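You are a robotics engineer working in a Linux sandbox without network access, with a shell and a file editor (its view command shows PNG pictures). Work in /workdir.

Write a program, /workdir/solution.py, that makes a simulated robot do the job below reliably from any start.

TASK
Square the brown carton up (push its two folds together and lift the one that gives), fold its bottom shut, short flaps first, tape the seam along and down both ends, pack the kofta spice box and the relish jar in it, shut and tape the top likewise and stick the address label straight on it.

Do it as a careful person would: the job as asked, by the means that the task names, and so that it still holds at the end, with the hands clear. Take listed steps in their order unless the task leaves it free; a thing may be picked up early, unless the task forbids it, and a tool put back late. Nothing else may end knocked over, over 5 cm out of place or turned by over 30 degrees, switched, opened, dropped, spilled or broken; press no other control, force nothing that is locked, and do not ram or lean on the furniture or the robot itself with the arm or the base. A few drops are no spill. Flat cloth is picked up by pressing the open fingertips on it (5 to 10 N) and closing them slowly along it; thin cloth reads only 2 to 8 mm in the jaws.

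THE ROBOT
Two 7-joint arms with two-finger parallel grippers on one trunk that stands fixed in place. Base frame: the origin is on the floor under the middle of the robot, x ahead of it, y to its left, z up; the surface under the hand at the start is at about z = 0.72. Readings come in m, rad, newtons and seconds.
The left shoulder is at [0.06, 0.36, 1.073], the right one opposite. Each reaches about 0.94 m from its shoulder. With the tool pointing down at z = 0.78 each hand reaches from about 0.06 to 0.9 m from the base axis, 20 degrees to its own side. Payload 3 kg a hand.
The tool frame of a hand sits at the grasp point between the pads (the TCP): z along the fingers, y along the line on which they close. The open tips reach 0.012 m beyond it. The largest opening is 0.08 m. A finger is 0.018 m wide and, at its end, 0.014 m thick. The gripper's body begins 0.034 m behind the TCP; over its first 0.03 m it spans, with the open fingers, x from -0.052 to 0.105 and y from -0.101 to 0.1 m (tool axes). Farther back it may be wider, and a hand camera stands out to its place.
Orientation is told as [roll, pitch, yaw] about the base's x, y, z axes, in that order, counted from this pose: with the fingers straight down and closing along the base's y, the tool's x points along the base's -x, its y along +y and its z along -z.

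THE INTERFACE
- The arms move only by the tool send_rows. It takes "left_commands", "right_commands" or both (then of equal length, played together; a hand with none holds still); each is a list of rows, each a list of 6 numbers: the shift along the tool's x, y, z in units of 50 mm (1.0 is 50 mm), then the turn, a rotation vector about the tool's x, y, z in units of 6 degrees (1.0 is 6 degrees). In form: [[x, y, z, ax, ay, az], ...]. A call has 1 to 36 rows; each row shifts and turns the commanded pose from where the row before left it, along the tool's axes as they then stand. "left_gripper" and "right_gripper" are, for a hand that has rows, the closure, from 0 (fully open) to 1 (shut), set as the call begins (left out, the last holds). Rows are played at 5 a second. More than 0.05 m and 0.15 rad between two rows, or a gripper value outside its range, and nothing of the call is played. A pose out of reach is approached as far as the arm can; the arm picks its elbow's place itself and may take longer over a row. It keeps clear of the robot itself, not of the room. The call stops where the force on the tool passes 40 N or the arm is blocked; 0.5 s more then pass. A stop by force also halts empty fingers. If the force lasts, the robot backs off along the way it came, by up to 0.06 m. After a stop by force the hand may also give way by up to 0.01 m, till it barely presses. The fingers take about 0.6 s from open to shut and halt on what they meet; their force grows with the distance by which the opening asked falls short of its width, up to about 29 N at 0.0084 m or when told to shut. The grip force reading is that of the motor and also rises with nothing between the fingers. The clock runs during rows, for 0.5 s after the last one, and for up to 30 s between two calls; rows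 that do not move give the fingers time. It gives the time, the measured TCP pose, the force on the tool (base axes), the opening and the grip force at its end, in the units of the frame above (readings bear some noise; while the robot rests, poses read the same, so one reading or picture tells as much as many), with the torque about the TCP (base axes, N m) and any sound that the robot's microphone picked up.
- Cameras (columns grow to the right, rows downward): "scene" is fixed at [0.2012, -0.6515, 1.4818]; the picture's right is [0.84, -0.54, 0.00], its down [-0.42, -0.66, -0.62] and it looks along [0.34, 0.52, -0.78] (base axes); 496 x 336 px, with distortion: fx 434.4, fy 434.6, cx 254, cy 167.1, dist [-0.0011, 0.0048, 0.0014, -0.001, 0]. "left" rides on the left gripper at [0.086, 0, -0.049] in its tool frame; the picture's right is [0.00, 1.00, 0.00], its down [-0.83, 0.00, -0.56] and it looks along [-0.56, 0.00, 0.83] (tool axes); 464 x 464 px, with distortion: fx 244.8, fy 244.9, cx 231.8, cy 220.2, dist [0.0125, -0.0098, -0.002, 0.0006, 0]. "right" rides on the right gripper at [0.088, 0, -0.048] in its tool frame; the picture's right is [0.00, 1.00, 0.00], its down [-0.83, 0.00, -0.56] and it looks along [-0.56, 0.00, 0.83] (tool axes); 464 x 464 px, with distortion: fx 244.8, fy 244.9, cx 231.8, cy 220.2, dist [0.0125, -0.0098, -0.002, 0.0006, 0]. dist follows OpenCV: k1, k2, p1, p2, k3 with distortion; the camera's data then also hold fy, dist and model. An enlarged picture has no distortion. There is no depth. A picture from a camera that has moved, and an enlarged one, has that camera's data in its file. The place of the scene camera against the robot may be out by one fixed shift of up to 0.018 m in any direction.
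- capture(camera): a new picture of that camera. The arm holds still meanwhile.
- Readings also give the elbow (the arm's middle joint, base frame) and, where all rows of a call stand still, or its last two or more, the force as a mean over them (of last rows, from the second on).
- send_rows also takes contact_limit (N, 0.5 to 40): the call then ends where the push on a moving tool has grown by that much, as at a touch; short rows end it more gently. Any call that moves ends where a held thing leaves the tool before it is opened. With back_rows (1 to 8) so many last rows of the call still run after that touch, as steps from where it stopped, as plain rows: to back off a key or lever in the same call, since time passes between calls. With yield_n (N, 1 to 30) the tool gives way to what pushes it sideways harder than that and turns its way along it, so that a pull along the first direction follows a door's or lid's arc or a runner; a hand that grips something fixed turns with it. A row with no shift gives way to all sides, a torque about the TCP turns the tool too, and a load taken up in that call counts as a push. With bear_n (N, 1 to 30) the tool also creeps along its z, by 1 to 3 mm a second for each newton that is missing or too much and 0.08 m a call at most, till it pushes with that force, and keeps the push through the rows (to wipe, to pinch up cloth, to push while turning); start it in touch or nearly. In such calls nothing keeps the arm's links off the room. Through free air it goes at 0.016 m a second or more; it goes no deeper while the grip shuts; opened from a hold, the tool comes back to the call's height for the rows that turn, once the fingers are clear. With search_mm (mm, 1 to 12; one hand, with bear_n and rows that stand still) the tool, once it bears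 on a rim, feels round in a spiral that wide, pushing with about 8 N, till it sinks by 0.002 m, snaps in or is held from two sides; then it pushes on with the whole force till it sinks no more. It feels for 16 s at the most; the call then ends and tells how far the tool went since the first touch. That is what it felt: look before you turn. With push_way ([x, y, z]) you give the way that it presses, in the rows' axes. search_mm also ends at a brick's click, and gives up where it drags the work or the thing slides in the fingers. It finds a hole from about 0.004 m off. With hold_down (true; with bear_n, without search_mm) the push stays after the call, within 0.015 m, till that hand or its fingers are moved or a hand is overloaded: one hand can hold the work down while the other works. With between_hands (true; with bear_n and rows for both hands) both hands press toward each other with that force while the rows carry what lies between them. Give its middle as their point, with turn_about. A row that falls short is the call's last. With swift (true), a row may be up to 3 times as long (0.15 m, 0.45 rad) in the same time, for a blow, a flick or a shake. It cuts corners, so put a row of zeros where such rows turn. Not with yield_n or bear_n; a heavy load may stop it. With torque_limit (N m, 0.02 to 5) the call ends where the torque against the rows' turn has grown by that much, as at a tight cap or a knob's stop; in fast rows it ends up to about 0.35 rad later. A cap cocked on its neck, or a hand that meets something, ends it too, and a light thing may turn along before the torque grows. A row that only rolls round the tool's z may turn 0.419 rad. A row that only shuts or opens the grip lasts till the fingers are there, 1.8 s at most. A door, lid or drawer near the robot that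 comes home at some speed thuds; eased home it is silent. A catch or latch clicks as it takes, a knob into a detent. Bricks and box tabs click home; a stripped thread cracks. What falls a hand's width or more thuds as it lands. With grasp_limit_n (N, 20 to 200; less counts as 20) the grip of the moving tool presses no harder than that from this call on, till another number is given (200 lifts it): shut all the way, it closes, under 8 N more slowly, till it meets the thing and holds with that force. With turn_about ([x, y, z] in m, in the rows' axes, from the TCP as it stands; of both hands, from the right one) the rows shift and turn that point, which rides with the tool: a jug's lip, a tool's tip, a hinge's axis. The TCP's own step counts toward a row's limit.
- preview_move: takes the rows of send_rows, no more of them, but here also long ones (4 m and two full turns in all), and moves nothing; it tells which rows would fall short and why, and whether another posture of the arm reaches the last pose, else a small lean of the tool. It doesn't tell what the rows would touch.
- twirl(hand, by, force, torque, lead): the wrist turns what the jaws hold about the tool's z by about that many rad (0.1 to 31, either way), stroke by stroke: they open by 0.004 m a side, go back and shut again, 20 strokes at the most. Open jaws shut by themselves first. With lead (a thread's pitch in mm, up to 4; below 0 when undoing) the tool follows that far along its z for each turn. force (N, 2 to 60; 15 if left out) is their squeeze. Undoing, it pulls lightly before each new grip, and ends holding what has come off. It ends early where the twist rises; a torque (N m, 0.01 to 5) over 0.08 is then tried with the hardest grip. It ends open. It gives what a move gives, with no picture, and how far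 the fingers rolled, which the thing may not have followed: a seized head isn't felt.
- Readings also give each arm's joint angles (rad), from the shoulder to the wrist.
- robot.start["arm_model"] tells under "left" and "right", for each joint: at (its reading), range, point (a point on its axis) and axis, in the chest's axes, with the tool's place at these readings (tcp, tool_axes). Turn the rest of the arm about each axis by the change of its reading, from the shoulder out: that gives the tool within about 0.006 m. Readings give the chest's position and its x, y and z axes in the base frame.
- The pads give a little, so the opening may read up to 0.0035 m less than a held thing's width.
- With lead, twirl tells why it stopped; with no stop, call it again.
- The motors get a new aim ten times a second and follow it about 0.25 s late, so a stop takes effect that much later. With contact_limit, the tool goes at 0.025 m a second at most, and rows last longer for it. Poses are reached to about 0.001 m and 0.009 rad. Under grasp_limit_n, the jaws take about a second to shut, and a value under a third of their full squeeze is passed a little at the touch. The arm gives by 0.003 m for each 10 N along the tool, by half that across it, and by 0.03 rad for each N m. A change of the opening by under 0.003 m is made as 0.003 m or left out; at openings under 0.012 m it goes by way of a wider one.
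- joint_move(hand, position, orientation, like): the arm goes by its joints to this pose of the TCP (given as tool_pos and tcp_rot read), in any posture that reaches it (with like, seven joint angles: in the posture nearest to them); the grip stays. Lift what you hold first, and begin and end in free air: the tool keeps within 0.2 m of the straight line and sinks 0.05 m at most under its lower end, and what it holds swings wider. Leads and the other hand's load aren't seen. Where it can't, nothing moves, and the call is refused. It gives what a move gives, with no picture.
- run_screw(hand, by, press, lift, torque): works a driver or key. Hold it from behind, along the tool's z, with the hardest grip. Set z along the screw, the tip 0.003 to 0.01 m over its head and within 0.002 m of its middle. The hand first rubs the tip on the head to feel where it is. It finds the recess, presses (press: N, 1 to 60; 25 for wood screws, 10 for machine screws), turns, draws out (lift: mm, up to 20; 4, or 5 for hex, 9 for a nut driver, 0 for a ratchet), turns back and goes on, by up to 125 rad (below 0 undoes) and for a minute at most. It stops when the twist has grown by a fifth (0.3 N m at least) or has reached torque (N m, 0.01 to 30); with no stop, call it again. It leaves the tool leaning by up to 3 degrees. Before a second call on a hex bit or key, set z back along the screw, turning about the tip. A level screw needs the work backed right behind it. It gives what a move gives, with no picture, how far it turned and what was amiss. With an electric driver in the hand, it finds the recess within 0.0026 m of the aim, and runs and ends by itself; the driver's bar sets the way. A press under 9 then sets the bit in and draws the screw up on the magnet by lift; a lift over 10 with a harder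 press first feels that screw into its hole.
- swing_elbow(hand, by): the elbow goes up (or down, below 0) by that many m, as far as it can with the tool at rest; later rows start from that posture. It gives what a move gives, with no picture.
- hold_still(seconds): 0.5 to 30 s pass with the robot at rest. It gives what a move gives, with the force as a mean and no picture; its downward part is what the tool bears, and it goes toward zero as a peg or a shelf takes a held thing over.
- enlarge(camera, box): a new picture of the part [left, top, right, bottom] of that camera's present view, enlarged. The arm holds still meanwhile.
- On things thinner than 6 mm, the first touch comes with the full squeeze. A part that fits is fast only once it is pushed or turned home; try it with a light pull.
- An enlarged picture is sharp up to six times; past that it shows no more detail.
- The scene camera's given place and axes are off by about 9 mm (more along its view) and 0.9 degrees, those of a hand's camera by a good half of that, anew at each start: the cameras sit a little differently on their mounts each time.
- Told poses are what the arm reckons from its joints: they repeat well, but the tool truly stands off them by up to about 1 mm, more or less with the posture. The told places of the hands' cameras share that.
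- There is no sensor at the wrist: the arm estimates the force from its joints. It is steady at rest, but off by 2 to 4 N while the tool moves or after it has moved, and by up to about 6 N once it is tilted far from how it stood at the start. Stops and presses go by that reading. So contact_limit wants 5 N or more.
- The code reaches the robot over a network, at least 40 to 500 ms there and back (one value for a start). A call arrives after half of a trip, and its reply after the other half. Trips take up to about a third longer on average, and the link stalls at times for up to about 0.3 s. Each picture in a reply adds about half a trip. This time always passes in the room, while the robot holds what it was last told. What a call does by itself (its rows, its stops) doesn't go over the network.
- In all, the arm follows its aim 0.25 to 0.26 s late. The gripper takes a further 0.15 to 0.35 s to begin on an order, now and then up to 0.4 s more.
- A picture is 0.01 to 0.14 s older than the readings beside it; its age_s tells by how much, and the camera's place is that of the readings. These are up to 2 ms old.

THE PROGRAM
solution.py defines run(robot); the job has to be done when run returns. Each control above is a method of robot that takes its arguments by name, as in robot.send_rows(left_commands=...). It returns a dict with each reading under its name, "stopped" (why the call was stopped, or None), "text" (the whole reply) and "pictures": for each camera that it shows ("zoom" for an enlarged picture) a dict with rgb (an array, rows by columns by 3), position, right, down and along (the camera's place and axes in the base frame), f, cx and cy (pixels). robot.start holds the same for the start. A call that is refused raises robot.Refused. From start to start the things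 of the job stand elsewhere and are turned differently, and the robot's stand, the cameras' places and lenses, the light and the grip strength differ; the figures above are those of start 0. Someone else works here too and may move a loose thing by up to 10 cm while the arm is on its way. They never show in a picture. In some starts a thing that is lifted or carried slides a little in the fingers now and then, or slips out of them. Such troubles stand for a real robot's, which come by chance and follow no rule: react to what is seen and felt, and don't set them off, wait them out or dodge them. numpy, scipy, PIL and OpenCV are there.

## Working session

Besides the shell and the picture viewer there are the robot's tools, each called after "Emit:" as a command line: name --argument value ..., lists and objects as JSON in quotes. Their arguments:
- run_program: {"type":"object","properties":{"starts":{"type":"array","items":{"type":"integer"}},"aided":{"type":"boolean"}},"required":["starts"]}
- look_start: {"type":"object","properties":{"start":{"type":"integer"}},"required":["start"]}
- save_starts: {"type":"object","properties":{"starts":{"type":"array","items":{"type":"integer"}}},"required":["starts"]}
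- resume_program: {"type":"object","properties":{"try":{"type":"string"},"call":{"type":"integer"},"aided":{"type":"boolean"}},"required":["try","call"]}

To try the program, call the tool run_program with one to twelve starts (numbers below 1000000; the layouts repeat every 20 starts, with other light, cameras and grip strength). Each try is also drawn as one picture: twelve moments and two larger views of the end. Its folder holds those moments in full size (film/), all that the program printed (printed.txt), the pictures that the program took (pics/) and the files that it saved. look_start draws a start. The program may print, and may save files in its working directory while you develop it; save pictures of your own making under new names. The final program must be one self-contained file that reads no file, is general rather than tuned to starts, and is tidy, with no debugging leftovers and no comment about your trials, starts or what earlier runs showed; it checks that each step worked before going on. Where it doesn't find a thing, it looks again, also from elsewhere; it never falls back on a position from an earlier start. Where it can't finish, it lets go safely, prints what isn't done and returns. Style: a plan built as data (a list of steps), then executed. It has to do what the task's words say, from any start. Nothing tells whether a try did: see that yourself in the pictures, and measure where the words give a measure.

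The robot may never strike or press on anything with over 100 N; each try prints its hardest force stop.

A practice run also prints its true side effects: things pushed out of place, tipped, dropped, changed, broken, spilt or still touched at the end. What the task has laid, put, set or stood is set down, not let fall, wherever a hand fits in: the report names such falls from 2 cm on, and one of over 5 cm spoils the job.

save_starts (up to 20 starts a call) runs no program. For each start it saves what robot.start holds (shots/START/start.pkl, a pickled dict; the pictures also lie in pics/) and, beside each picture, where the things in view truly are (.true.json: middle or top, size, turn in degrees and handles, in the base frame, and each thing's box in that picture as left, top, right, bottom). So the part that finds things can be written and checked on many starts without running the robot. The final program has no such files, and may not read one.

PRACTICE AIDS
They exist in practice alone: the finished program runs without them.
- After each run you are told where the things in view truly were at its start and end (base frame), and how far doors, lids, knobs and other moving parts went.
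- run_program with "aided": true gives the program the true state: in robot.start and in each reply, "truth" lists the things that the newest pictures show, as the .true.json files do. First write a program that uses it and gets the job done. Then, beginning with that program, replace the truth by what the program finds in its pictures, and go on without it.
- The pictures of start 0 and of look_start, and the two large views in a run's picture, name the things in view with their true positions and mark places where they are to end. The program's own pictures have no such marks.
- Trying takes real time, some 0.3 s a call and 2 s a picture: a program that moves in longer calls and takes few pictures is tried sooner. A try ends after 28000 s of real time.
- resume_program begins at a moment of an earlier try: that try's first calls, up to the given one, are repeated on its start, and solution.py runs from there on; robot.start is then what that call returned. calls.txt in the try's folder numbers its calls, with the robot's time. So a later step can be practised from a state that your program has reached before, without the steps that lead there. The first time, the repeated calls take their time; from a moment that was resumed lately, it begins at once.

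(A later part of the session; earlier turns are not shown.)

View /workdir/m0.png

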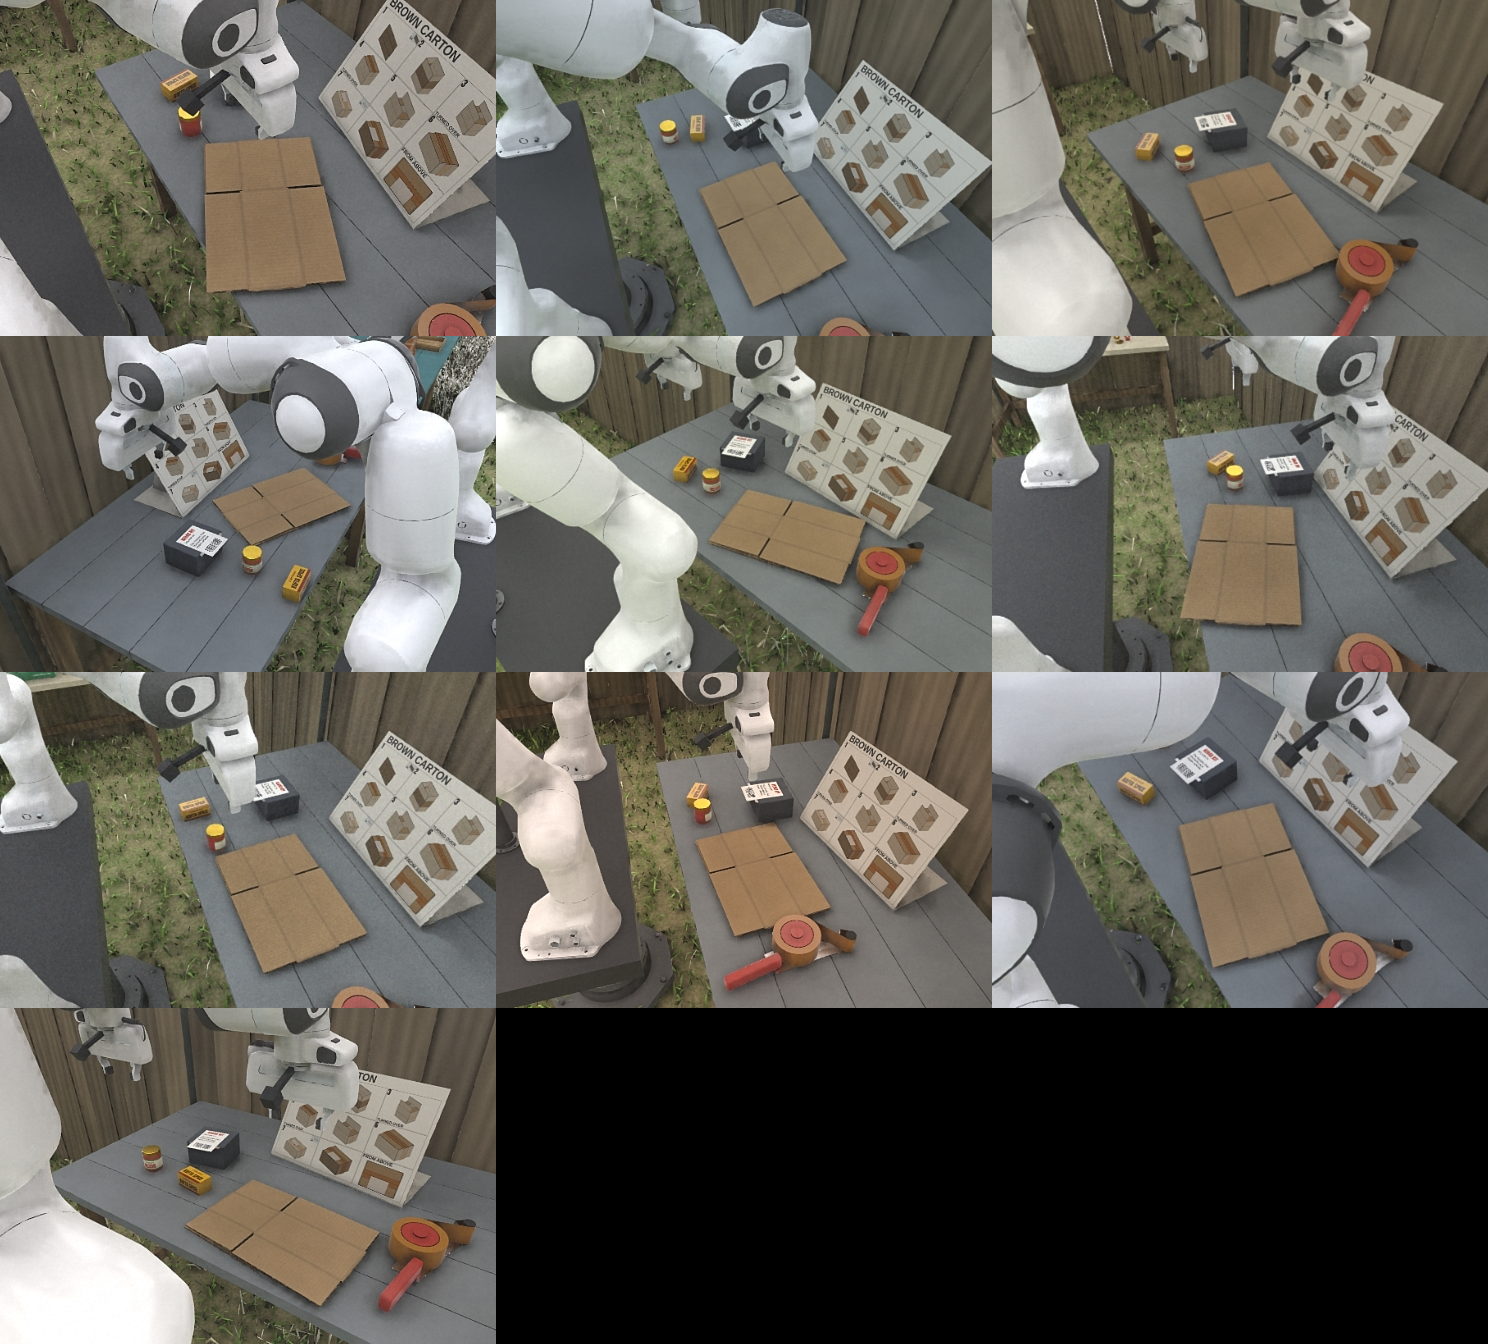

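View /workdir/m1.png

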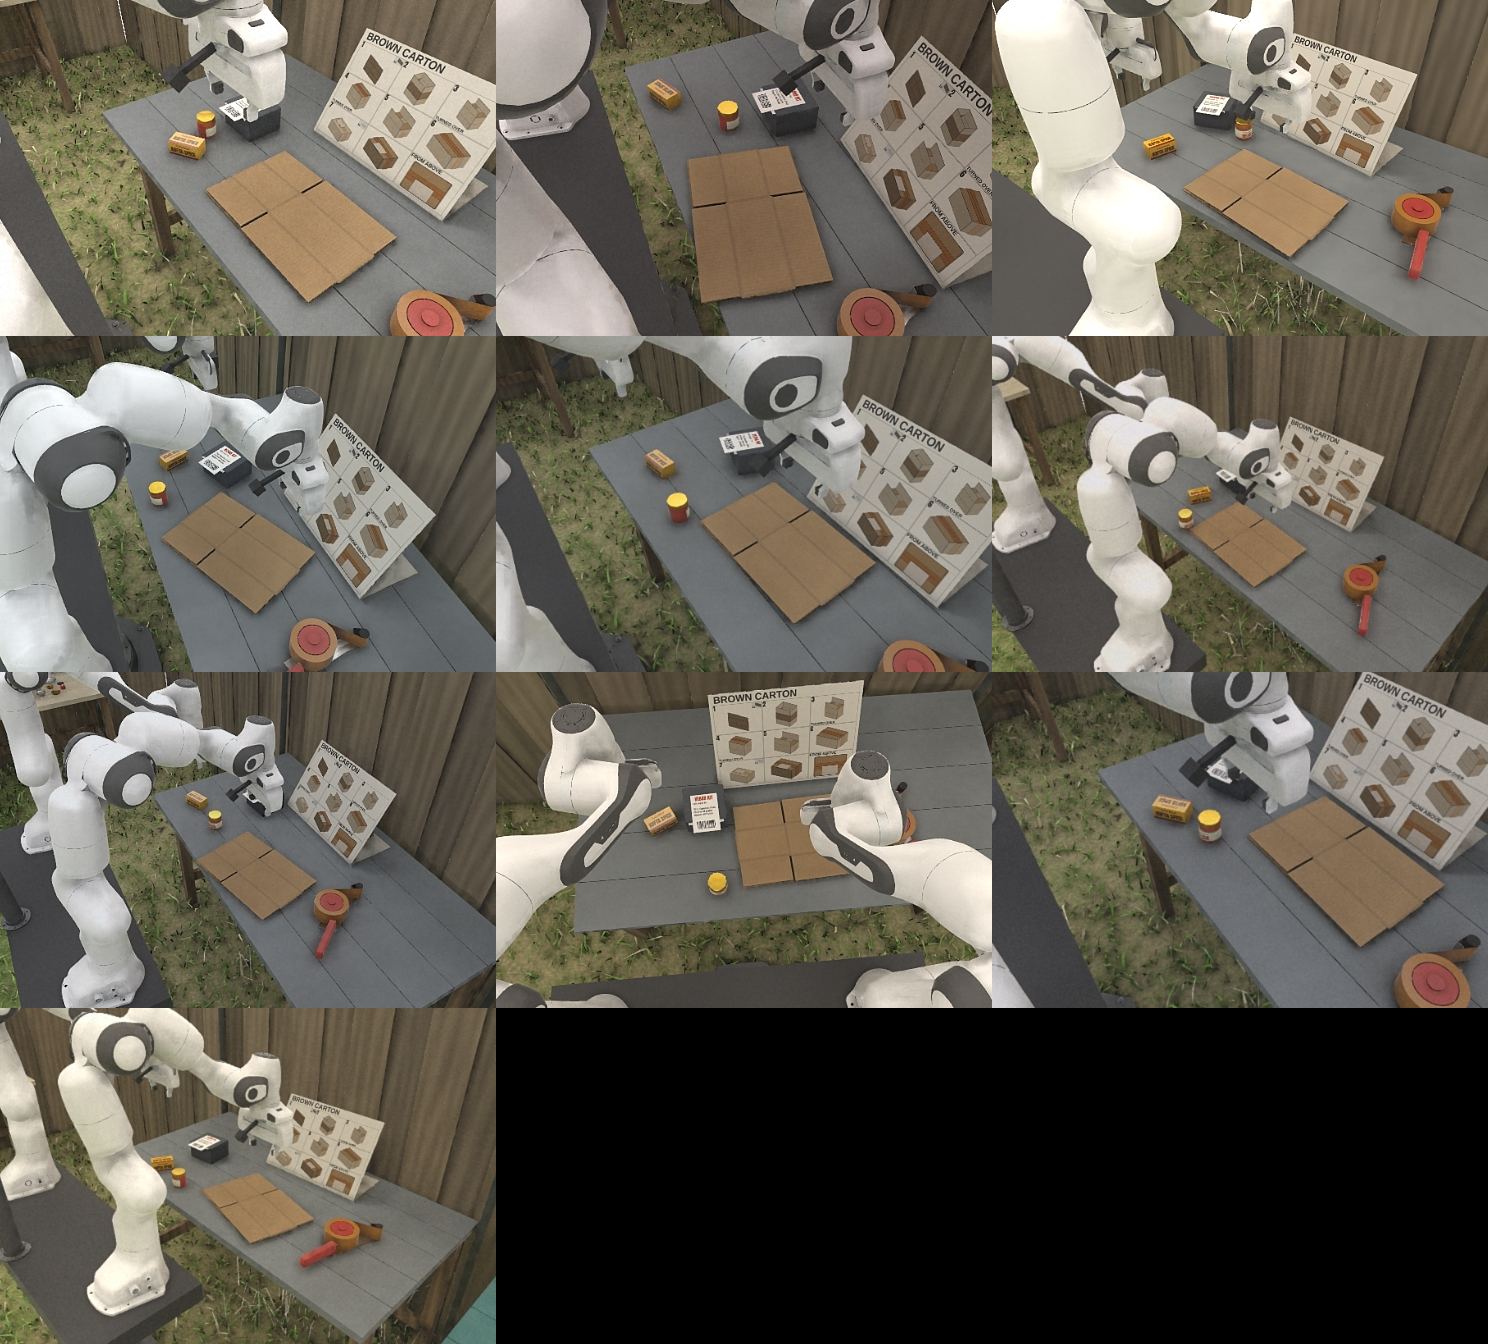

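```bash
cd /workdir; python3 -c "
import numpy, scipy, cv2, PIL
print(numpy.__version__, scipy.__version__, cv2.__version__, PIL.__version__)
import pkgutil
print([m.name for m in pkgutil.iter_modules() if 'site-packages' in str(m.module_finder.path)])
"; which gcc g++ cc clang; python3 -c "
import json,pickle
for s in range(20):
    d=pickle.load(open(f'/workdir/shots/{s}/start.pkl','rb'))
    print(s,d['left_tool_pos'],d['right_tool_pos'],d['left_tcp_rot'],d['right_tcp_rot'],d['chest position'],d['pictures']['scene']['position'],round(d['pictures']['scene']['f']), d['pictures']['left']['rgb'].shape, d['pictures']['left']['f'], d['pictures']['right']['f'])
"; python3 -c "
import json
for s in [1,3,4,17]:
    for c in ['scene','left','right']:
        for t in json.load(open(f'/workdir/shots/{s}/pics/000_{c}.true.json'))['things']:
            if 'carton' not in t['name']: print(s,c,t)
"
```

```text
2.3.5 1.16.1 4.12.0 12.3.0
['OpenGL', 'PIL', 'absl', 'etils', 'fsspec', 'glfw', 'importlib_resources', 'mujoco', 'numpy', 'scipy', 'typing_extensions', 'zipp']
0 [0.5079, 0.1523, 1.0496] [0.4685, -0.2107, 0.9924] [0.0, 0.0, 0.0] [0.0, 0.002, 0.0] [-0.0, -0.0001, 1.0731] [ 0.2012 -0.6515  1.4818] 434 (464, 464, 3) 244.8 244.8
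1 [0.5144, 0.153, 0.9963] [0.567, -0.2373, 0.9905] [0.0, 0.0, -0.002] [0.0, 0.0, 0.0] [0.0, 0.0001, 1.0731] [ 0.3143 -0.6584  1.5046] 334 (464, 464, 3) 244.8 244.8
2 [0.5408, 0.1434, 0.9912] [0.6142, -0.2473, 1.0535] [0.0, 0.0, 0.0] [0.0, 0.0, -0.002] [-0.0001, -0.0, 1.073] [ 0.0825 -0.6704  1.4063] 356 (464, 464, 3) 244.8 244.8
3 [0.6566, 0.2271, 1.0709] [0.4719, -0.2796, 0.9769] [0.0, 0.0, 0.0] [0.0, 0.0, -0.002] [-0.0001, -0.0, 1.0731] [0.0673 0.8344 1.5956] 451 (464, 464, 3) 244.8 244.8
4 [0.48, 0.0708, 1.0272] [0.4348, -0.3241, 1.073] [-0.004, 0.0, 0.003] [0.0, 0.0, 0.0] [0.0, 0.0001, 1.073] [-0.1917 -0.8869  1.5891] 451 (464, 464, 3) 244.8 244.8
5 [0.5899, 0.2645, 1.0276] [0.6819, -0.143, 0.9969] [-0.002, -0.002, 0.002] [0.0, 0.0, -0.001] [0.0, 0.0001, 1.073] [ 0.3519 -0.6356  1.3836] 332 (464, 464, 3) 244.8 244.8
6 [0.5538, 0.2312, 0.9793] [0.4782, -0.1873, 1.0653] [0.0, -0.002, 0.0] [0.0, 0.0, 0.0] [0.0, 0.0002, 1.073] [ 0.3344 -0.7043  1.4514] 359 (464, 464, 3) 244.8 244.8
7 [0.5415, 0.1359, 1.0744] [0.4632, -0.2899, 1.0767] [0.0, 0.0, 0.0] [0.0, -0.002, 0.0] [-0.0, -0.0, 1.0731] [ 0.2343 -1.1118  1.6196] 451 (464, 464, 3) 244.8 244.8
8 [0.5671, 0.2031, 1.0285] [0.6118, -0.2576, 1.079] [0.0, 0.0, 0.0] [0.0, 0.0, 0.0] [0.0001, -0.0001, 1.073] [ 0.2389 -0.5477  1.5379] 402 (464, 464, 3) 244.8 244.8
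9 [0.5536, 0.1506, 1.0228] [0.5514, -0.3231, 1.0153] [0.0, 0.0, 0.0] [0.0, 0.0, 0.0] [0.0, 0.0, 1.0731] [-0.0148 -0.5875  1.2907] 376 (464, 464, 3) 244.8 244.8
10 [0.5757, 0.1337, 1.0508] [0.4579, -0.2742, 1.0673] [0.0, -0.002, 0.0] [0.0, 0.0, 0.0] [0.0002, 0.0002, 1.0729] [ 0.1648 -0.7245  1.4102] 403 (464, 464, 3) 244.8 244.8
11 [0.432, 0.2939, 1.055] [0.5261, -0.168, 1.0223] [0.0, -0.002, 0.0] [0.003, 0.002, -0.007] [0.0, 0.0002, 1.0731] [ 0.1985 -0.6458  1.5236] 438 (464, 464, 3) 244.8 244.8
12 [0.4798, 0.0745, 0.9691] [0.5318, -0.3242, 0.9699] [0.0, 0.0, 0.0] [0.0, 0.0, 0.0] [0.0001, -0.0001, 1.0731] [-0.2254 -0.8395  1.5365] 451 (464, 464, 3) 244.8 244.8
13 [0.5804, 0.2581, 1.0124] [0.633, -0.2364, 0.9844] [0.0, -0.001, -0.002] [0.0, 0.0, 0.0] [-0.0, 0.0001, 1.0729] [ 0.2522 -0.8625  1.7701] 451 (464, 464, 3) 244.8 244.8
14 [0.4055, 0.064, 1.0601] [0.5709, -0.3899, 1.0308] [0.0, 0.0, 0.0] [0.0, 0.002, -0.002] [-0.0, 0.0, 1.0728] [ 0.1844 -0.7742  1.5079] 409 (464, 464, 3) 244.8 244.8
15 [0.5235, 0.14, 0.9839] [0.5555, -0.3357, 0.9783] [0.0, 0.0, 0.0] [0.0, -0.002, -0.002] [-0.0001, -0.0, 1.0728] [-0.2339 -1.0849  1.9162] 451 (464, 464, 3) 244.8 244.8
16 [0.5611, 0.19, 1.0075] [0.6153, -0.1934, 1.0325] [0.0, -0.002, -0.002] [0.0, 0.0, -0.001] [-0.0001, -0.0002, 1.0729] [ 0.0453 -1.1504  1.879 ] 451 (464, 464, 3) 244.8 244.8
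17 [0.545, 0.2343, 1.0692] [0.471, -0.2687, 0.9693] [0.0, 0.0, -0.002] [0.0, 0.0, 0.0] [0.0, 0.0001, 1.0727] [ 0.0902 -0.0118  2.004 ] 451 (464, 464, 3) 244.8 244.8
18 [0.4904, 0.2013, 1.0581] [0.4774, -0.217, 1.0318] [0.0, 0.0, 0.0] [0.0, 0.0, 0.0] [-0.0002, -0.0001, 1.073] [ 0.1814 -0.6203  1.4474] 418 (464, 464, 3) 244.8 244.8
19 [0.4981, 0.1513, 1.0438] [0.4989, -0.3936, 1.0132] [0.0, 0.003, 0.0] [0.0, 0.0, 0.0] [0.0, 0.0, 1.073] [-0.3891 -1.2634  1.679 ] 451 (464, 464, 3) 244.8 244.8
1 scene {'name': 'kofta spice box', 'centre': [0.508, 0.16, 0.74], 'size': [0.085, 0.045, 0.04], 'yaw': 68.0, 'tilt': 0, 'foot_top_z': [0.72, 0.76], 'box': [194, 115, 210, 142]}
1 scene {'name': 'relish jar', 'centre': [0.414, 0.169, 0.752], 'size': [0.052, 0.052, 0.064], 'yaw': 52.0, 'tilt': 0, 'foot_top_z': [0.72, 0.784], 'box': [163, 120, 183, 144]}
1 scene {'name': 'address label', 'centre': [0.645, 0.08, 0.795], 'size': [0.076, 0.114, 0.0], 'yaw': -90.0, 'tilt': 0, 'foot_top_z': [0.794, 0.796], 'box': [228, 115, 259, 131]}
1 scene {'name': 'label feeder', 'centre': [0.671, 0.08, 0.757], 'size': [0.12, 0.118, 0.075], 'yaw': -90.0, 'tilt': 0, 'foot_top_z': [0.72, 0.795], 'box': [239, 128, 273, 148]}
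1 scene {'name': 'leaflet', 'centre': [0.899, -0.25, 0.853], 'size': [0.42, 0.193, 0.265], 'yaw': -90.0, 'tilt': 0, 'foot_top_z': [0.72, 0.985], 'box': [316, 60, 497, 251]}
1 left {'name': 'kofta spice box', 'centre': [0.508, 0.16, 0.74], 'size': [0.085, 0.045, 0.04], 'yaw': 68.0, 'tilt': 0, 'foot_top_z': [0.72, 0.76], 'box': [201, 96, 284, 167]}
1 left {'name': 'relish jar', 'centre': [0.414, 0.169, 0.752], 'size': [0.052, 0.052, 0.064], 'yaw': 52.0, 'tilt': 0, 'foot_top_z': [0.72, 0.784], 'box': [227, -8, 287, 67]}
1 left {'name': 'address label', 'centre': [0.645, 0.08, 0.795], 'size': [0.076, 0.114, 0.0], 'yaw': -90.0, 'tilt': 0, 'foot_top_z': [0.794, 0.796], 'box': [144, 211, 211, 277]}
1 left {'name': 'label feeder', 'centre': [0.671, 0.08, 0.757], 'size': [0.12, 0.118, 0.075], 'yaw': -90.0, 'tilt': 0, 'foot_top_z': [0.72, 0.795], 'box': [134, 203, 227, 288]}
1 left {'name': 'leaflet', 'centre': [0.899, -0.25, 0.853], 'size': [0.42, 0.193, 0.265], 'yaw': -90.0, 'tilt': 0, 'foot_top_z': [0.72, 0.985], 'box': [-20, 283, 152, 437]}
1 right {'name': 'kofta spice box', 'centre': [0.508, 0.16, 0.74], 'size': [0.085, 0.045, 0.04], 'yaw': 68.0, 'tilt': 0, 'foot_top_z': [0.72, 0.76]}
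1 right {'name': 'relish jar', 'centre': [0.414, 0.169, 0.752], 'size': [0.052, 0.052, 0.064], 'yaw': 52.0, 'tilt': 0, 'foot_top_z': [0.72, 0.784]}
1 right {'name': 'address label', 'centre': [0.645, 0.08, 0.795], 'size': [0.076, 0.114, 0.0], 'yaw': -90.0, 'tilt': 0, 'foot_top_z': [0.794, 0.796], 'box': [439, 178, 485, 251]}
1 right {'name': 'label feeder', 'centre': [0.671, 0.08, 0.757], 'size': [0.12, 0.118, 0.075], 'yaw': -90.0, 'tilt': 0, 'foot_top_z': [0.72, 0.795], 'box': [387, 172, 485, 266]}
1 right {'name': 'leaflet', 'centre': [0.899, -0.25, 0.853], 'size': [0.42, 0.193, 0.265], 'yaw': -90.0, 'tilt': 0, 'foot_top_z': [0.72, 0.985], 'box': [65, 267, 374, 446]}
3 scene {'name': 'kofta spice box', 'centre': [0.331, 0.099, 0.74], 'size': [0.085, 0.045, 0.04], 'yaw': -86.0, 'tilt': 0, 'foot_top_z': [0.72, 0.76], 'box': [282, 229, 311, 267]}
3 scene {'name': 'relish jar', 'centre': [0.464, 0.093, 0.752], 'size': [0.052, 0.052, 0.064], 'yaw': 173.0, 'tilt': 0, 'foot_top_z': [0.72, 0.784], 'box': [242, 209, 262, 239]}
3 scene {'name': 'address label', 'centre': [0.595, 0.13, 0.795], 'size': [0.076, 0.114, 0.0], 'yaw': -90.0, 'tilt': 0, 'foot_top_z': [0.794, 0.796], 'box': [176, 189, 228, 221]}
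3 scene {'name': 'label feeder', 'centre': [0.621, 0.13, 0.757], 'size': [0.12, 0.118, 0.075], 'yaw': -90.0, 'tilt': 0, 'foot_top_z': [0.72, 0.795], 'box': [163, 183, 223, 241]}
3 scene {'name': 'red tape gun', 'centre': [0.464, -0.556, 0.749], 'size': [0.307, 0.125, 0.058], 'yaw': 10.0, 'tilt': 0, 'foot_top_z': [0.72, 0.778], 'handles': [[0.375, -0.589, 0.749]], 'box': [314, 111, 362, 129]}
3 left {'name': 'kofta spice box', 'centre': [0.331, 0.099, 0.74], 'size': [0.085, 0.045, 0.04], 'yaw': -86.0, 'tilt': 0, 'foot_top_z': [0.72, 0.76]}
3 left {'name': 'relish jar', 'centre': [0.464, 0.093, 0.752], 'size': [0.052, 0.052, 0.064], 'yaw': 173.0, 'tilt': 0, 'foot_top_z': [0.72, 0.784]}
3 left {'name': 'address label', 'centre': [0.595, 0.13, 0.795], 'size': [0.076, 0.114, 0.0], 'yaw': -90.0, 'tilt': 0, 'foot_top_z': [0.794, 0.796], 'box': [102, 13, 187, 130]}
3 left {'name': 'label feeder', 'centre': [0.621, 0.13, 0.757], 'size': [0.12, 0.118, 0.075], 'yaw': -90.0, 'tilt': 0, 'foot_top_z': [0.72, 0.795], 'box': [93, 42, 210, 150]}
3 left {'name': 'red tape gun', 'centre': [0.464, -0.556, 0.749], 'size': [0.307, 0.125, 0.058], 'yaw': 10.0, 'tilt': 0, 'foot_top_z': [0.72, 0.778], 'handles': [[0.375, -0.589, 0.749]]}
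3 right {'name': 'kofta spice box', 'centre': [0.331, 0.099, 0.74], 'size': [0.085, 0.045, 0.04], 'yaw': -86.0, 'tilt': 0, 'foot_top_z': [0.72, 0.76]}
3 right {'name': 'relish jar', 'centre': [0.464, 0.093, 0.752], 'size': [0.052, 0.052, 0.064], 'yaw': 173.0, 'tilt': 0, 'foot_top_z': [0.72, 0.784]}
3 right {'name': 'address label', 'centre': [0.595, 0.13, 0.795], 'size': [0.076, 0.114, 0.0], 'yaw': -90.0, 'tilt': 0, 'foot_top_z': [0.794, 0.796]}
3 right {'name': 'label feeder', 'centre': [0.621, 0.13, 0.757], 'size': [0.12, 0.118, 0.075], 'yaw': -90.0, 'tilt': 0, 'foot_top_z': [0.72, 0.795], 'box': [433, 208, 484, 298]}
3 right {'name': 'red tape gun', 'centre': [0.464, -0.556, 0.749], 'size': [0.307, 0.125, 0.058], 'yaw': 10.0, 'tilt': 0, 'foot_top_z': [0.72, 0.778], 'handles': [[0.375, -0.589, 0.749]], 'box': [-20, 89, 62, 261]}
4 scene {'name': 'kofta spice box', 'centre': [0.499, 0.092, 0.74], 'size': [0.085, 0.045, 0.04], 'yaw': 28.0, 'tilt': 0, 'foot_top_z': [0.72, 0.76], 'box': [177, 120, 202, 147]}
4 scene {'name': 'relish jar', 'centre': [0.503, -0.029, 0.752], 'size': [0.052, 0.052, 0.064], 'yaw': -13.0, 'tilt': 0, 'foot_top_z': [0.72, 0.784], 'box': [206, 132, 224, 158]}
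4 scene {'name': 'address label', 'centre': [0.654, 0.001, 0.795], 'size': [0.076, 0.114, 0.0], 'yaw': -65.0, 'tilt': 0, 'foot_top_z': [0.794, 0.796], 'box': [226, 100, 261, 122]}
4 scene {'name': 'label feeder', 'centre': [0.678, 0.012, 0.757], 'size': [0.12, 0.118, 0.075], 'yaw': -65.0, 'tilt': 0, 'foot_top_z': [0.72, 0.795], 'box': [224, 95, 269, 137]}
4 scene {'name': 'red tape gun', 'centre': [0.518, -0.606, 0.749], 'size': [0.307, 0.125, 0.058], 'yaw': 13.0, 'tilt': 0, 'foot_top_z': [0.72, 0.778], 'handles': [[0.43, -0.644, 0.749]], 'box': [360, 206, 429, 300]}
4 left {'name': 'kofta spice box', 'centre': [0.499, 0.092, 0.74], 'size': [0.085, 0.045, 0.04], 'yaw': 28.0, 'tilt': 0, 'foot_top_z': [0.72, 0.76], 'box': [219, 105, 278, 184]}
4 left {'name': 'relish jar', 'centre': [0.503, -0.029, 0.752], 'size': [0.052, 0.052, 0.064], 'yaw': -13.0, 'tilt': 0, 'foot_top_z': [0.72, 0.784], 'box': [129, 126, 181, 179]}
4 left {'name': 'address label', 'centre': [0.654, 0.001, 0.795], 'size': [0.076, 0.114, 0.0], 'yaw': -65.0, 'tilt': 0, 'foot_top_z': [0.794, 0.796], 'box': [144, 223, 226, 289]}
4 left {'name': 'label feeder', 'centre': [0.678, 0.012, 0.757], 'size': [0.12, 0.118, 0.075], 'yaw': -65.0, 'tilt': 0, 'foot_top_z': [0.72, 0.795], 'box': [147, 209, 245, 301]}
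4 left {'name': 'red tape gun', 'centre': [0.518, -0.606, 0.749], 'size': [0.307, 0.125, 0.058], 'yaw': 13.0, 'tilt': 0, 'foot_top_z': [0.72, 0.778], 'handles': [[0.43, -0.644, 0.749]]}
4 right {'name': 'kofta spice box', 'centre': [0.499, 0.092, 0.74], 'size': [0.085, 0.045, 0.04], 'yaw': 28.0, 'tilt': 0, 'foot_top_z': [0.72, 0.76], 'box': [458, 130, 485, 193]}
4 right {'name': 'relish jar', 'centre': [0.503, -0.029, 0.752], 'size': [0.052, 0.052, 0.064], 'yaw': -13.0, 'tilt': 0, 'foot_top_z': [0.72, 0.784], 'box': [386, 146, 443, 190]}
4 right {'name': 'address label', 'centre': [0.654, 0.001, 0.795], 'size': [0.076, 0.114, 0.0], 'yaw': -65.0, 'tilt': 0, 'foot_top_z': [0.794, 0.796], 'box': [384, 224, 433, 280]}
4 right {'name': 'label feeder', 'centre': [0.678, 0.012, 0.757], 'size': [0.12, 0.118, 0.075], 'yaw': -65.0, 'tilt': 0, 'foot_top_z': [0.72, 0.795], 'box': [357, 212, 445, 291]}
4 right {'name': 'red tape gun', 'centre': [0.518, -0.606, 0.749], 'size': [0.307, 0.125, 0.058], 'yaw': 13.0, 'tilt': 0, 'foot_top_z': [0.72, 0.778], 'handles': [[0.43, -0.644, 0.749]], 'box': [-20, 75, 115, 261]}
17 scene {'name': 'kofta spice box', 'centre': [0.6, 0.199, 0.74], 'size': [0.085, 0.045, 0.04], 'yaw': -64.0, 'tilt': 0, 'foot_top_z': [0.72, 0.76], 'box': [147, 134, 182, 165]}
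17 scene {'name': 'relish jar', 'centre': [0.393, 0.045, 0.752], 'size': [0.052, 0.052, 0.064], 'yaw': -58.0, 'tilt': 0, 'foot_top_z': [0.72, 0.784], 'box': [211, 201, 231, 224]}
17 scene {'name': 'address label', 'centre': [0.594, 0.065, 0.795], 'size': [0.076, 0.114, 0.0], 'yaw': -88.0, 'tilt': 0, 'foot_top_z': [0.794, 0.796], 'box': [194, 121, 224, 161]}
17 scene {'name': 'red tape gun', 'centre': [0.491, -0.5, 0.749], 'size': [0.307, 0.125, 0.058], 'yaw': 10.0, 'tilt': 0, 'foot_top_z': [0.72, 0.778], 'handles': [[0.402, -0.533, 0.749]], 'box': [393, 110, 420, 174]}
17 scene {'name': 'label feeder', 'centre': [0.62, 0.066, 0.757], 'size': [0.12, 0.118, 0.075], 'yaw': -88.0, 'tilt': 0, 'foot_top_z': [0.72, 0.795], 'box': [186, 112, 232, 160]}
17 scene {'name': 'leaflet', 'centre': [0.8, -0.184, 0.853], 'size': [0.42, 0.193, 0.265], 'yaw': -88.0, 'tilt': 0, 'foot_top_z': [0.72, 0.985], 'box': [211, 8, 368, 117]}
17 left {'name': 'kofta spice box', 'centre': [0.6, 0.199, 0.74], 'size': [0.085, 0.045, 0.04], 'yaw': -64.0, 'tilt': 0, 'foot_top_z': [0.72, 0.76], 'box': [182, 132, 244, 188]}
17 left {'name': 'relish jar', 'centre': [0.393, 0.045, 0.752], 'size': [0.052, 0.052, 0.064], 'yaw': -58.0, 'tilt': 0, 'foot_top_z': [0.72, 0.784], 'box': [16, -33, 98, 16]}
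17 left {'name': 'address label', 'centre': [0.594, 0.065, 0.795], 'size': [0.076, 0.114, 0.0], 'yaw': -88.0, 'tilt': 0, 'foot_top_z': [0.794, 0.796], 'box': [71, 127, 151, 207]}
17 left {'name': 'red tape gun', 'centre': [0.491, -0.5, 0.749], 'size': [0.307, 0.125, 0.058], 'yaw': 10.0, 'tilt': 0, 'foot_top_z': [0.72, 0.778], 'handles': [[0.402, -0.533, 0.749]]}
17 left {'name': 'label feeder', 'centre': [0.62, 0.066, 0.757], 'size': [0.12, 0.118, 0.075], 'yaw': -88.0, 'tilt': 0, 'foot_top_z': [0.72, 0.795], 'box': [68, 136, 177, 221]}
17 left {'name': 'leaflet', 'centre': [0.8, -0.184, 0.853], 'size': [0.42, 0.193, 0.265], 'yaw': -88.0, 'tilt': 0, 'foot_top_z': [0.72, 0.985], 'box': [-20, 208, 147, 404]}
17 right {'name': 'kofta spice box', 'centre': [0.6, 0.199, 0.74], 'size': [0.085, 0.045, 0.04], 'yaw': -64.0, 'tilt': 0, 'foot_top_z': [0.72, 0.76]}
17 right {'name': 'relish jar', 'centre': [0.393, 0.045, 0.752], 'size': [0.052, 0.052, 0.064], 'yaw': -58.0, 'tilt': 0, 'foot_top_z': [0.72, 0.784]}
17 right {'name': 'address label', 'centre': [0.594, 0.065, 0.795], 'size': [0.076, 0.114, 0.0], 'yaw': -88.0, 'tilt': 0, 'foot_top_z': [0.794, 0.796], 'box': [453, 242, 484, 286]}
17 right {'name': 'red tape gun', 'centre': [0.491, -0.5, 0.749], 'size': [0.307, 0.125, 0.058], 'yaw': 10.0, 'tilt': 0, 'foot_top_z': [0.72, 0.778], 'handles': [[0.402, -0.533, 0.749]], 'box': [-20, 75, 111, 276]}
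17 right {'name': 'label feeder', 'centre': [0.62, 0.066, 0.757], 'size': [0.12, 0.118, 0.075], 'yaw': -88.0, 'tilt': 0, 'foot_top_z': [0.72, 0.795], 'box': [400, 205, 485, 298]}
17 right {'name': 'leaflet', 'centre': [0.8, -0.184, 0.853], 'size': [0.42, 0.193, 0.265], 'yaw': -88.0, 'tilt': 0, 'foot_top_z': [0.72, 0.985], 'box': [140, 270, 431, 457]}which: no gcc in (/usr/local/sbin:/usr/local/bin:/usr/sbin:/usr/bin:/sbin:/bin)
which: no g++ in (/usr/local/sbin:/usr/local/bin:/usr/sbin:/usr/bin:/sbin:/bin)
which: no cc in (/usr/local/sbin:/usr/local/bin:/usr/sbin:/usr/bin:/sbin:/bin)
which: no clang in (/usr/local/sbin:/usr/local/bin:/usr/sbin:/usr/bin:/sbin:/bin)
```

Emit:
look_start --start 4

```text
time: 0.0
left_tool_pos: [0.48, 0.0708, 1.0272]
left_tcp_rot: [-0.004, 0.0, 0.003]
left_wrist_force: [0.0, 0.0, 0.0]
left_torque: [0.0, 0.0, 0.0]
left_width: 0.08
left_finger_force: 0.0
left_joint angles: [0.489, -0.063, 0.112, 2.262, 0.012, 0.939, 0.597]
left_elbow: [0.111, 0.323, 1.393]
right_tool_pos: [0.4348, -0.3241, 1.073]
right_tcp_rot: [0.0, 0.0, 0.0]
right_wrist_force: [0.0, 0.0, 0.0]
right_torque: [0.0, 0.0, 0.0]
right_width: 0.08
right_finger_force: 0.0
right_joint angles: [0.007, -0.534, 0.084, 2.59, 0.047, 1.086, 0.056]
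right_elbow: [-0.03, -0.354, 1.3871]
chest position: [0.0, 0.0001, 1.073]
chest axes: [[1.0, -0.0004, 0.0], [0.0004, 1.0, 0.0], [0.0, 0.0, 1.0]]
pictures: runs/002_start4/pics/000_scene.png, runs/002_start4/pics/000_right.png, runs/002_start4/pics/000_left.png
```

```bash
mkdir -p /workdir/dev; cd /workdir/dev; cat > base.py <<'EOF'
import numpy as np, cv2, pickle, time
from scipy.spatial.transform import Rotation as Rot
from PIL import Image
np.set_printoptions(precision=4, suppress=True, linewidth=200)
R0 = np.diag([-1.0, 1.0, -1.0])
def V(*a): return np.array(a, float)
def unit(v): v=np.asarray(v,float); return v/np.linalg.norm(v)
def rot(axis, deg): return Rot.from_rotvec(unit(axis)*np.radians(deg)).as_matrix()
X,Y,Z = np.eye(3)
def rpy_to_R(r): return Rot.from_euler('xyz', r).as_matrix() @ R0
def R_to_rpy(R): return Rot.from_matrix(R @ R0.T).as_euler('xyz')
def frame(z, x=None, y=None):
    z=unit(z)
    if x is not None:
        x=unit(np.asarray(x,float)-z*np.dot(x,z)); y=np.cross(z,x)
    else:
        y=unit(np.asarray(y,float)-z*np.dot(y,z)); x=np.cross(y,z)
    return np.column_stack([x,y,z])
def down(yaw=0): return rot(Z,yaw)@R0
class Bot:
    def __init__(s, robot):
        s.r=robot; s.last=robot.start; s.truth={}; s.note(robot.start); s.n=0
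    def note(s, o):
        if 'left_tool_pos' in o: s.last=o
        t=o.get('truth')
        if t:
            if isinstance(t,dict): t=t.get('things',t)
            for x in t: s.truth[x['name']]=x
        return o
    def pose(s,h): return V(*s.last[h+'_tool_pos']), rpy_to_R(s.last[h+'_tcp_rot'])
    def force(s,h): return V(*s.last[h+'_wrist_force'])
    def rows(s, start, way, step=0.04, turn=8.0):
        p,R=start; out=[]
        for q,Q in way:
            Q=R if Q is None else Q
            rv=Rot.from_matrix(R.T@Q).as_rotvec()
            n=max(1,int(np.ceil(max(np.linalg.norm(q-p)/step, np.degrees(np.linalg.norm(rv))/turn)-1e-9)))
            d=(q-p)/n; dR=Rot.from_rotvec(rv/n).as_matrix()
            for i in range(n):
                out.append(list(R.T@d/0.05)+list(np.degrees(rv/n)/6)); R=R@dR
            p=q
        return [[float(v) for v in r] for r in out]
    def go(s, h, way, grip=None, step=0.04, turn=8.0, pad=0, **kw):
        if isinstance(way,tuple): way=[way]
        rows=s.rows(s.pose(h), way, step, turn)+[[0.0]*6]*pad
        while rows:
            a={h+'_commands':rows[:36]}; rows=rows[36:]
            if grip is not None: a[h+'_gripper']=grip
            o=s.note(s.r.send_rows(**a,**kw))
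            if o['stopped']: print('  stopped',h,o['stopped']); break
        return o
    def shot(s, cam, name=None, box=None):
        o=s.note(s.r.capture(camera=cam) if box is None else s.r.enlarge(camera=cam, box=box))
        p=o['pictures'][cam if box is None else 'zoom']
        if name:
            Image.fromarray(p['rgb']).save(name+'.png'); pickle.dump((p,dict(s.truth)),open(name+'.pkl','wb'))
        return p
CAM_P=V(0.087,0,-0.0485); CAM_R=np.column_stack([V(0,1,0),V(-0.8265,0,-0.563),V(-0.563,0,0.8265)])
def cam_pose(eye, target, right):
    a=unit(target-eye); r=unit(right-a*np.dot(right,a)); d=np.cross(a,r)
    R=np.column_stack([r,d,a])@CAM_R.T
    return eye-R@CAM_P, R
EOF
cat > e1.py <<'EOF'
def run(robot):
    b=Bot(robot)
    print(robot.start.keys()); print(type(robot.start['truth'])); print(dir(robot))
    T=b.truth
    lf=V(0.88,-0.25,0.853) if 'leaflet' not in T else V(*T['leaflet']['centre'])
    o=b.go('right',cam_pose(lf+V(-0.33,0,0.2),lf+V(-0.03,0,0.0),Y)); print(o['text']); print(o.keys(), o['pictures'].keys() if 'pictures' in o else None)
    b.shot('right','leaf')
    for i,box in enumerate([[60,60,400,400],[60,60,240,240],[220,60,400,240],[60,200,240,380],[220,200,400,380]]):
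        p=b.shot('right',f'leaf{i}',box); print(p['rgb'].shape,{k:v for k,v in p.items() if k!='rgb'})
    g=V(*T['red tape gun']['centre'])
    o=b.go('right',cam_pose(g+V(-0.02,0,0.28),g,Y)); print(o['text'])
    b.shot('right','gun0'); b.shot('right','gun0z',[100,50,360,310])
    print(b.truth)
EOF
cat base.py e1.py > ../solution.py
```

```text
(no output)
```

Emit:
run_program --starts '[17]' --aided true

```text
start 17: the program ran to its end; ended at 6 s after 10 calls; force stops 0; side effects: none; picture: runs/003_start17/film.png
truly, at the start (base frame, m): brown carton middle [0.514, -0.128, 0.722], turned -87.0 degrees; kofta spice box middle [0.6, 0.199, 0.74], turned -64.0 degrees; brown carton inside top [0.469, -0.13, 0.798], turned -87.0 degrees; relish jar middle [0.393, 0.045, 0.752], turned -58.0 degrees; address label middle [0.594, 0.065, 0.795], turned -88.0 degrees; brown carton back bottom flap middle [0.432, -0.282, 0.731], turned to 0.0 degrees (shut 90.0, open 0.0); brown carton back wall middle [0.521, -0.277, 0.731], turned to 178.0 degrees (shut 90.0, open 0.0); brown carton back top flap middle [0.61, -0.273, 0.731], turned to 0.0 degrees (shut 90.0, open 0.0); brown carton front bottom flap middle [0.425, -0.132, 0.722], turned to 0.0 degrees (shut 90.0, open 0.0); brown carton left bottom flap middle [0.428, -0.097, 0.728], turned to 0.0 degrees (shut 90.0, open 0.0); brown carton left wall middle [0.512, -0.093, 0.728], turned to 2.0 degrees (shut 90.0, open 0.0); brown carton front top flap middle [0.603, -0.123, 0.722], turned to 0.0 degrees (shut 90.0, open 0.0); red tape gun middle [0.491, -0.5, 0.749], turned 10.0 degrees; brown carton left top flap middle [0.597, -0.089, 0.728], turned to 0.0 degrees (shut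 90.0, open 0.0); label feeder middle [0.62, 0.066, 0.757], turned -88.0 degrees; leaflet middle [0.8, -0.184, 0.853], turned -88.0 degrees
truly, at the end (base frame, m): brown carton middle [0.514, -0.128, 0.722], turned -87.0 degrees; kofta spice box middle [0.6, 0.199, 0.74], turned -64.0 degrees; brown carton inside top [0.469, -0.13, 0.798], turned -87.0 degrees; relish jar middle [0.393, 0.045, 0.752], turned -58.0 degrees; address label middle [0.594, 0.065, 0.795], turned -88.0 degrees; red tape gun middle [0.491, -0.5, 0.749], turned 10.0 degrees; brown carton right wall middle [0.523, -0.313, 0.724], turned to 2.0 degrees (shut 90.0, open 0.0); brown carton right bottom flap middle [0.438, -0.316, 0.724], turned to -0.0 degrees (shut 90.0, open 0.0); brown carton right top flap middle [0.608, -0.308, 0.724], turned to -0.0 degrees (shut 90.0, open 0.0); brown carton back wall middle [0.521, -0.277, 0.731], turned to 178.0 degrees (shut 90.0, open 0.0); brown carton back bottom flap middle [0.432, -0.282, 0.731], turned to 0.0 degrees (shut 90.0, open 0.0); brown carton back top flap middle [0.61, -0.273, 0.731], turned to 0.0 degrees (shut 90.0, open 0.0); label feeder middle [0.62, 0.066, 0.757], turned -88.0 degrees; leaflet middle [0.8, -0.184, 0.853], turned -88.0 degrees; brown carton front bottom flap middle [0.425, -0.132, 0.722], turned to 0.0 degrees (shut 90.0, open 0.0); brown carton front top flap middle [0.603, -0.123, 0.722], turned to 0.0 degrees (shut 90.0, open 0.0)
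truly, parts that move: brown carton back bottom flap turns from 90 (shut) to 0 (open) degrees: 0 at the start, 0 to 0 on the way, 0 at the end; brown carton back wall turns from 90 (shut) to 0 (open) degrees: 178 at the start, 178 to 178 on the way, 178 at the end; brown carton back top flap turns from 90 (shut) to 0 (open) degrees: 0 at the start, 0 to 0 on the way, 0 at the end; brown carton front bottom flap turns from 90 (shut) to 0 (open) degrees: 0 at the start, 0 to 0 on the way, 0 at the end; brown carton left bottom flap turns from 90 (shut) to 0 (open) degrees: 0 at the start, 0 to 0 on the way, 0 at the end; brown carton left wall turns from 90 (shut) to 0 (open) degrees: 2 at the start, 2 to 2 on the way, 2 at the end; brown carton front top flap turns from 90 (shut) to 0 (open) degrees: 0 at the start, 0 to 0 on the way, 0 at the end; brown carton left top flap turns from 90 (shut) to 0 (open) degrees: 0 at the start, 0 to 0 on the way, 0 at the end
brown carton front bottom flap': {'name': 'brown carton front bottom flap', 'centre': [0.425, -0.132, 0.722], 'handles': [[0.394, -0.098, 0.722]], 'moves': 'turns', 'axis': [-0.05, 1.0, 0.0], 'pivot': [0.463, -0.13, 0.722], 'now': 0.0, 'shut_open': [90.0, 0.0]}, 'brown carton left bottom flap': {'name': 'brown carton left bottom flap', 'centre': [0.428, -0.097, 0.728], 'handles': [[0.399, -0.122, 0.729]], 'moves': 'turns', 'axis': [0.05, -1.0, 0.03], 'pivot': [0.466, -0.095, 0.728], 'now': 0.0, 'shut_open': [90.0, 0.0]}, 'brown carton left wall': {'name': 'brown carton left wall', 'centre': [0.512, -0.093, 0.728], 'moves': 'turns', 'axis': [-1.0, -0.05, 0.0], 'pivot': [0.516, -0.167, 0.729], 'now': 2.0, 'shut_open': [90.0, 0.0]}, 'brown carton front top flap': {'name': 'brown carton front top flap', 'centre': [0.603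, -0.123, 0.722], 'handles': [[0.633, -0.122, 0.722]], 'moves': 'turns', 'axis': [0.05, -1.0, 0.0], 'pivot': [0.565, -0.125, 0.722], 'now': 0.0, 'shut_open': [90.0, 0.0]}, 'red tape gun': {'name': 'red tape gun', 'centre': [0.491, -0.5, 0.749], 'size': [0.307, 0.125, 0.058], 'yaw': 10.0, 'tilt': 0, 'foot_top_z': [0.72, 0.778], 'handles': [[0.402, -0.533, 0.749]]}, 'brown carton left top flap': {'name': 'brown carton left top flap', 'centre': [0.597, -0.089, 0.728], 'handles': [[0.627, -0.087, 0.728]], 'moves': 'turns', 'axis': [-0.05, 1.0, -0.03], 'pivot': [0.559, -0.09, 0.728], 'now': 0.0, 'shut_open': [90.0, 0.0]}, 'label feeder': {'name': 'label feeder', 'centre': [0.62, 0.066, 0.757], 'size': [0.12, 0.118, 0.075], 'yaw': -88.0, 'tilt': 0, 'foot_top_z': [0.72, 0.795]}, 'leaflet': {'name': 'leaflet', 'centre': [0.8, -0.184, 0.853], 'size': [0.42, 0.193, 0.265], 'yaw': -88.0, 'tilt': 0, 'foot_top_z': [0.72, 0.985]}, 'brown carton right wall': {'name': 'brown carton right wall', 'centre': [0.523, -0.313, 0.724], 'moves': 'turns', 'axis': [-1.0, -0.05, 0.0], 'pivot': [0.519, -0.238, 0.723], 'now': 2.0, 'shut_open': [90.0, 0.0]}, 'brown carton right bottom flap': {'name': 'brown carton right bottom flap', 'centre': [0.438, -0.316, 0.724], 'handles': [[0.407, -0.294, 0.724]], 'moves': 'turns', 'axis': [-0.05, 1.0, -0.03], 'pivot': [0.476, -0.315, 0.724], 'now': -0.0, 'shut_open': [90.0, 0.0]}, 'brown carton right top flap': {'name': 'brown carton right top flap', 'centre': [0.608, -0.308, 0.724], 'handles': [[0.637, -0.307, 0.724]], 'moves': 'turns', 'axis': [0.05, -1.0, 0.03], 'pivot': [0.57, -0.31, 0.724], 'now': -0.0, 'shut_open': [90.0, 0.0]}}
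```

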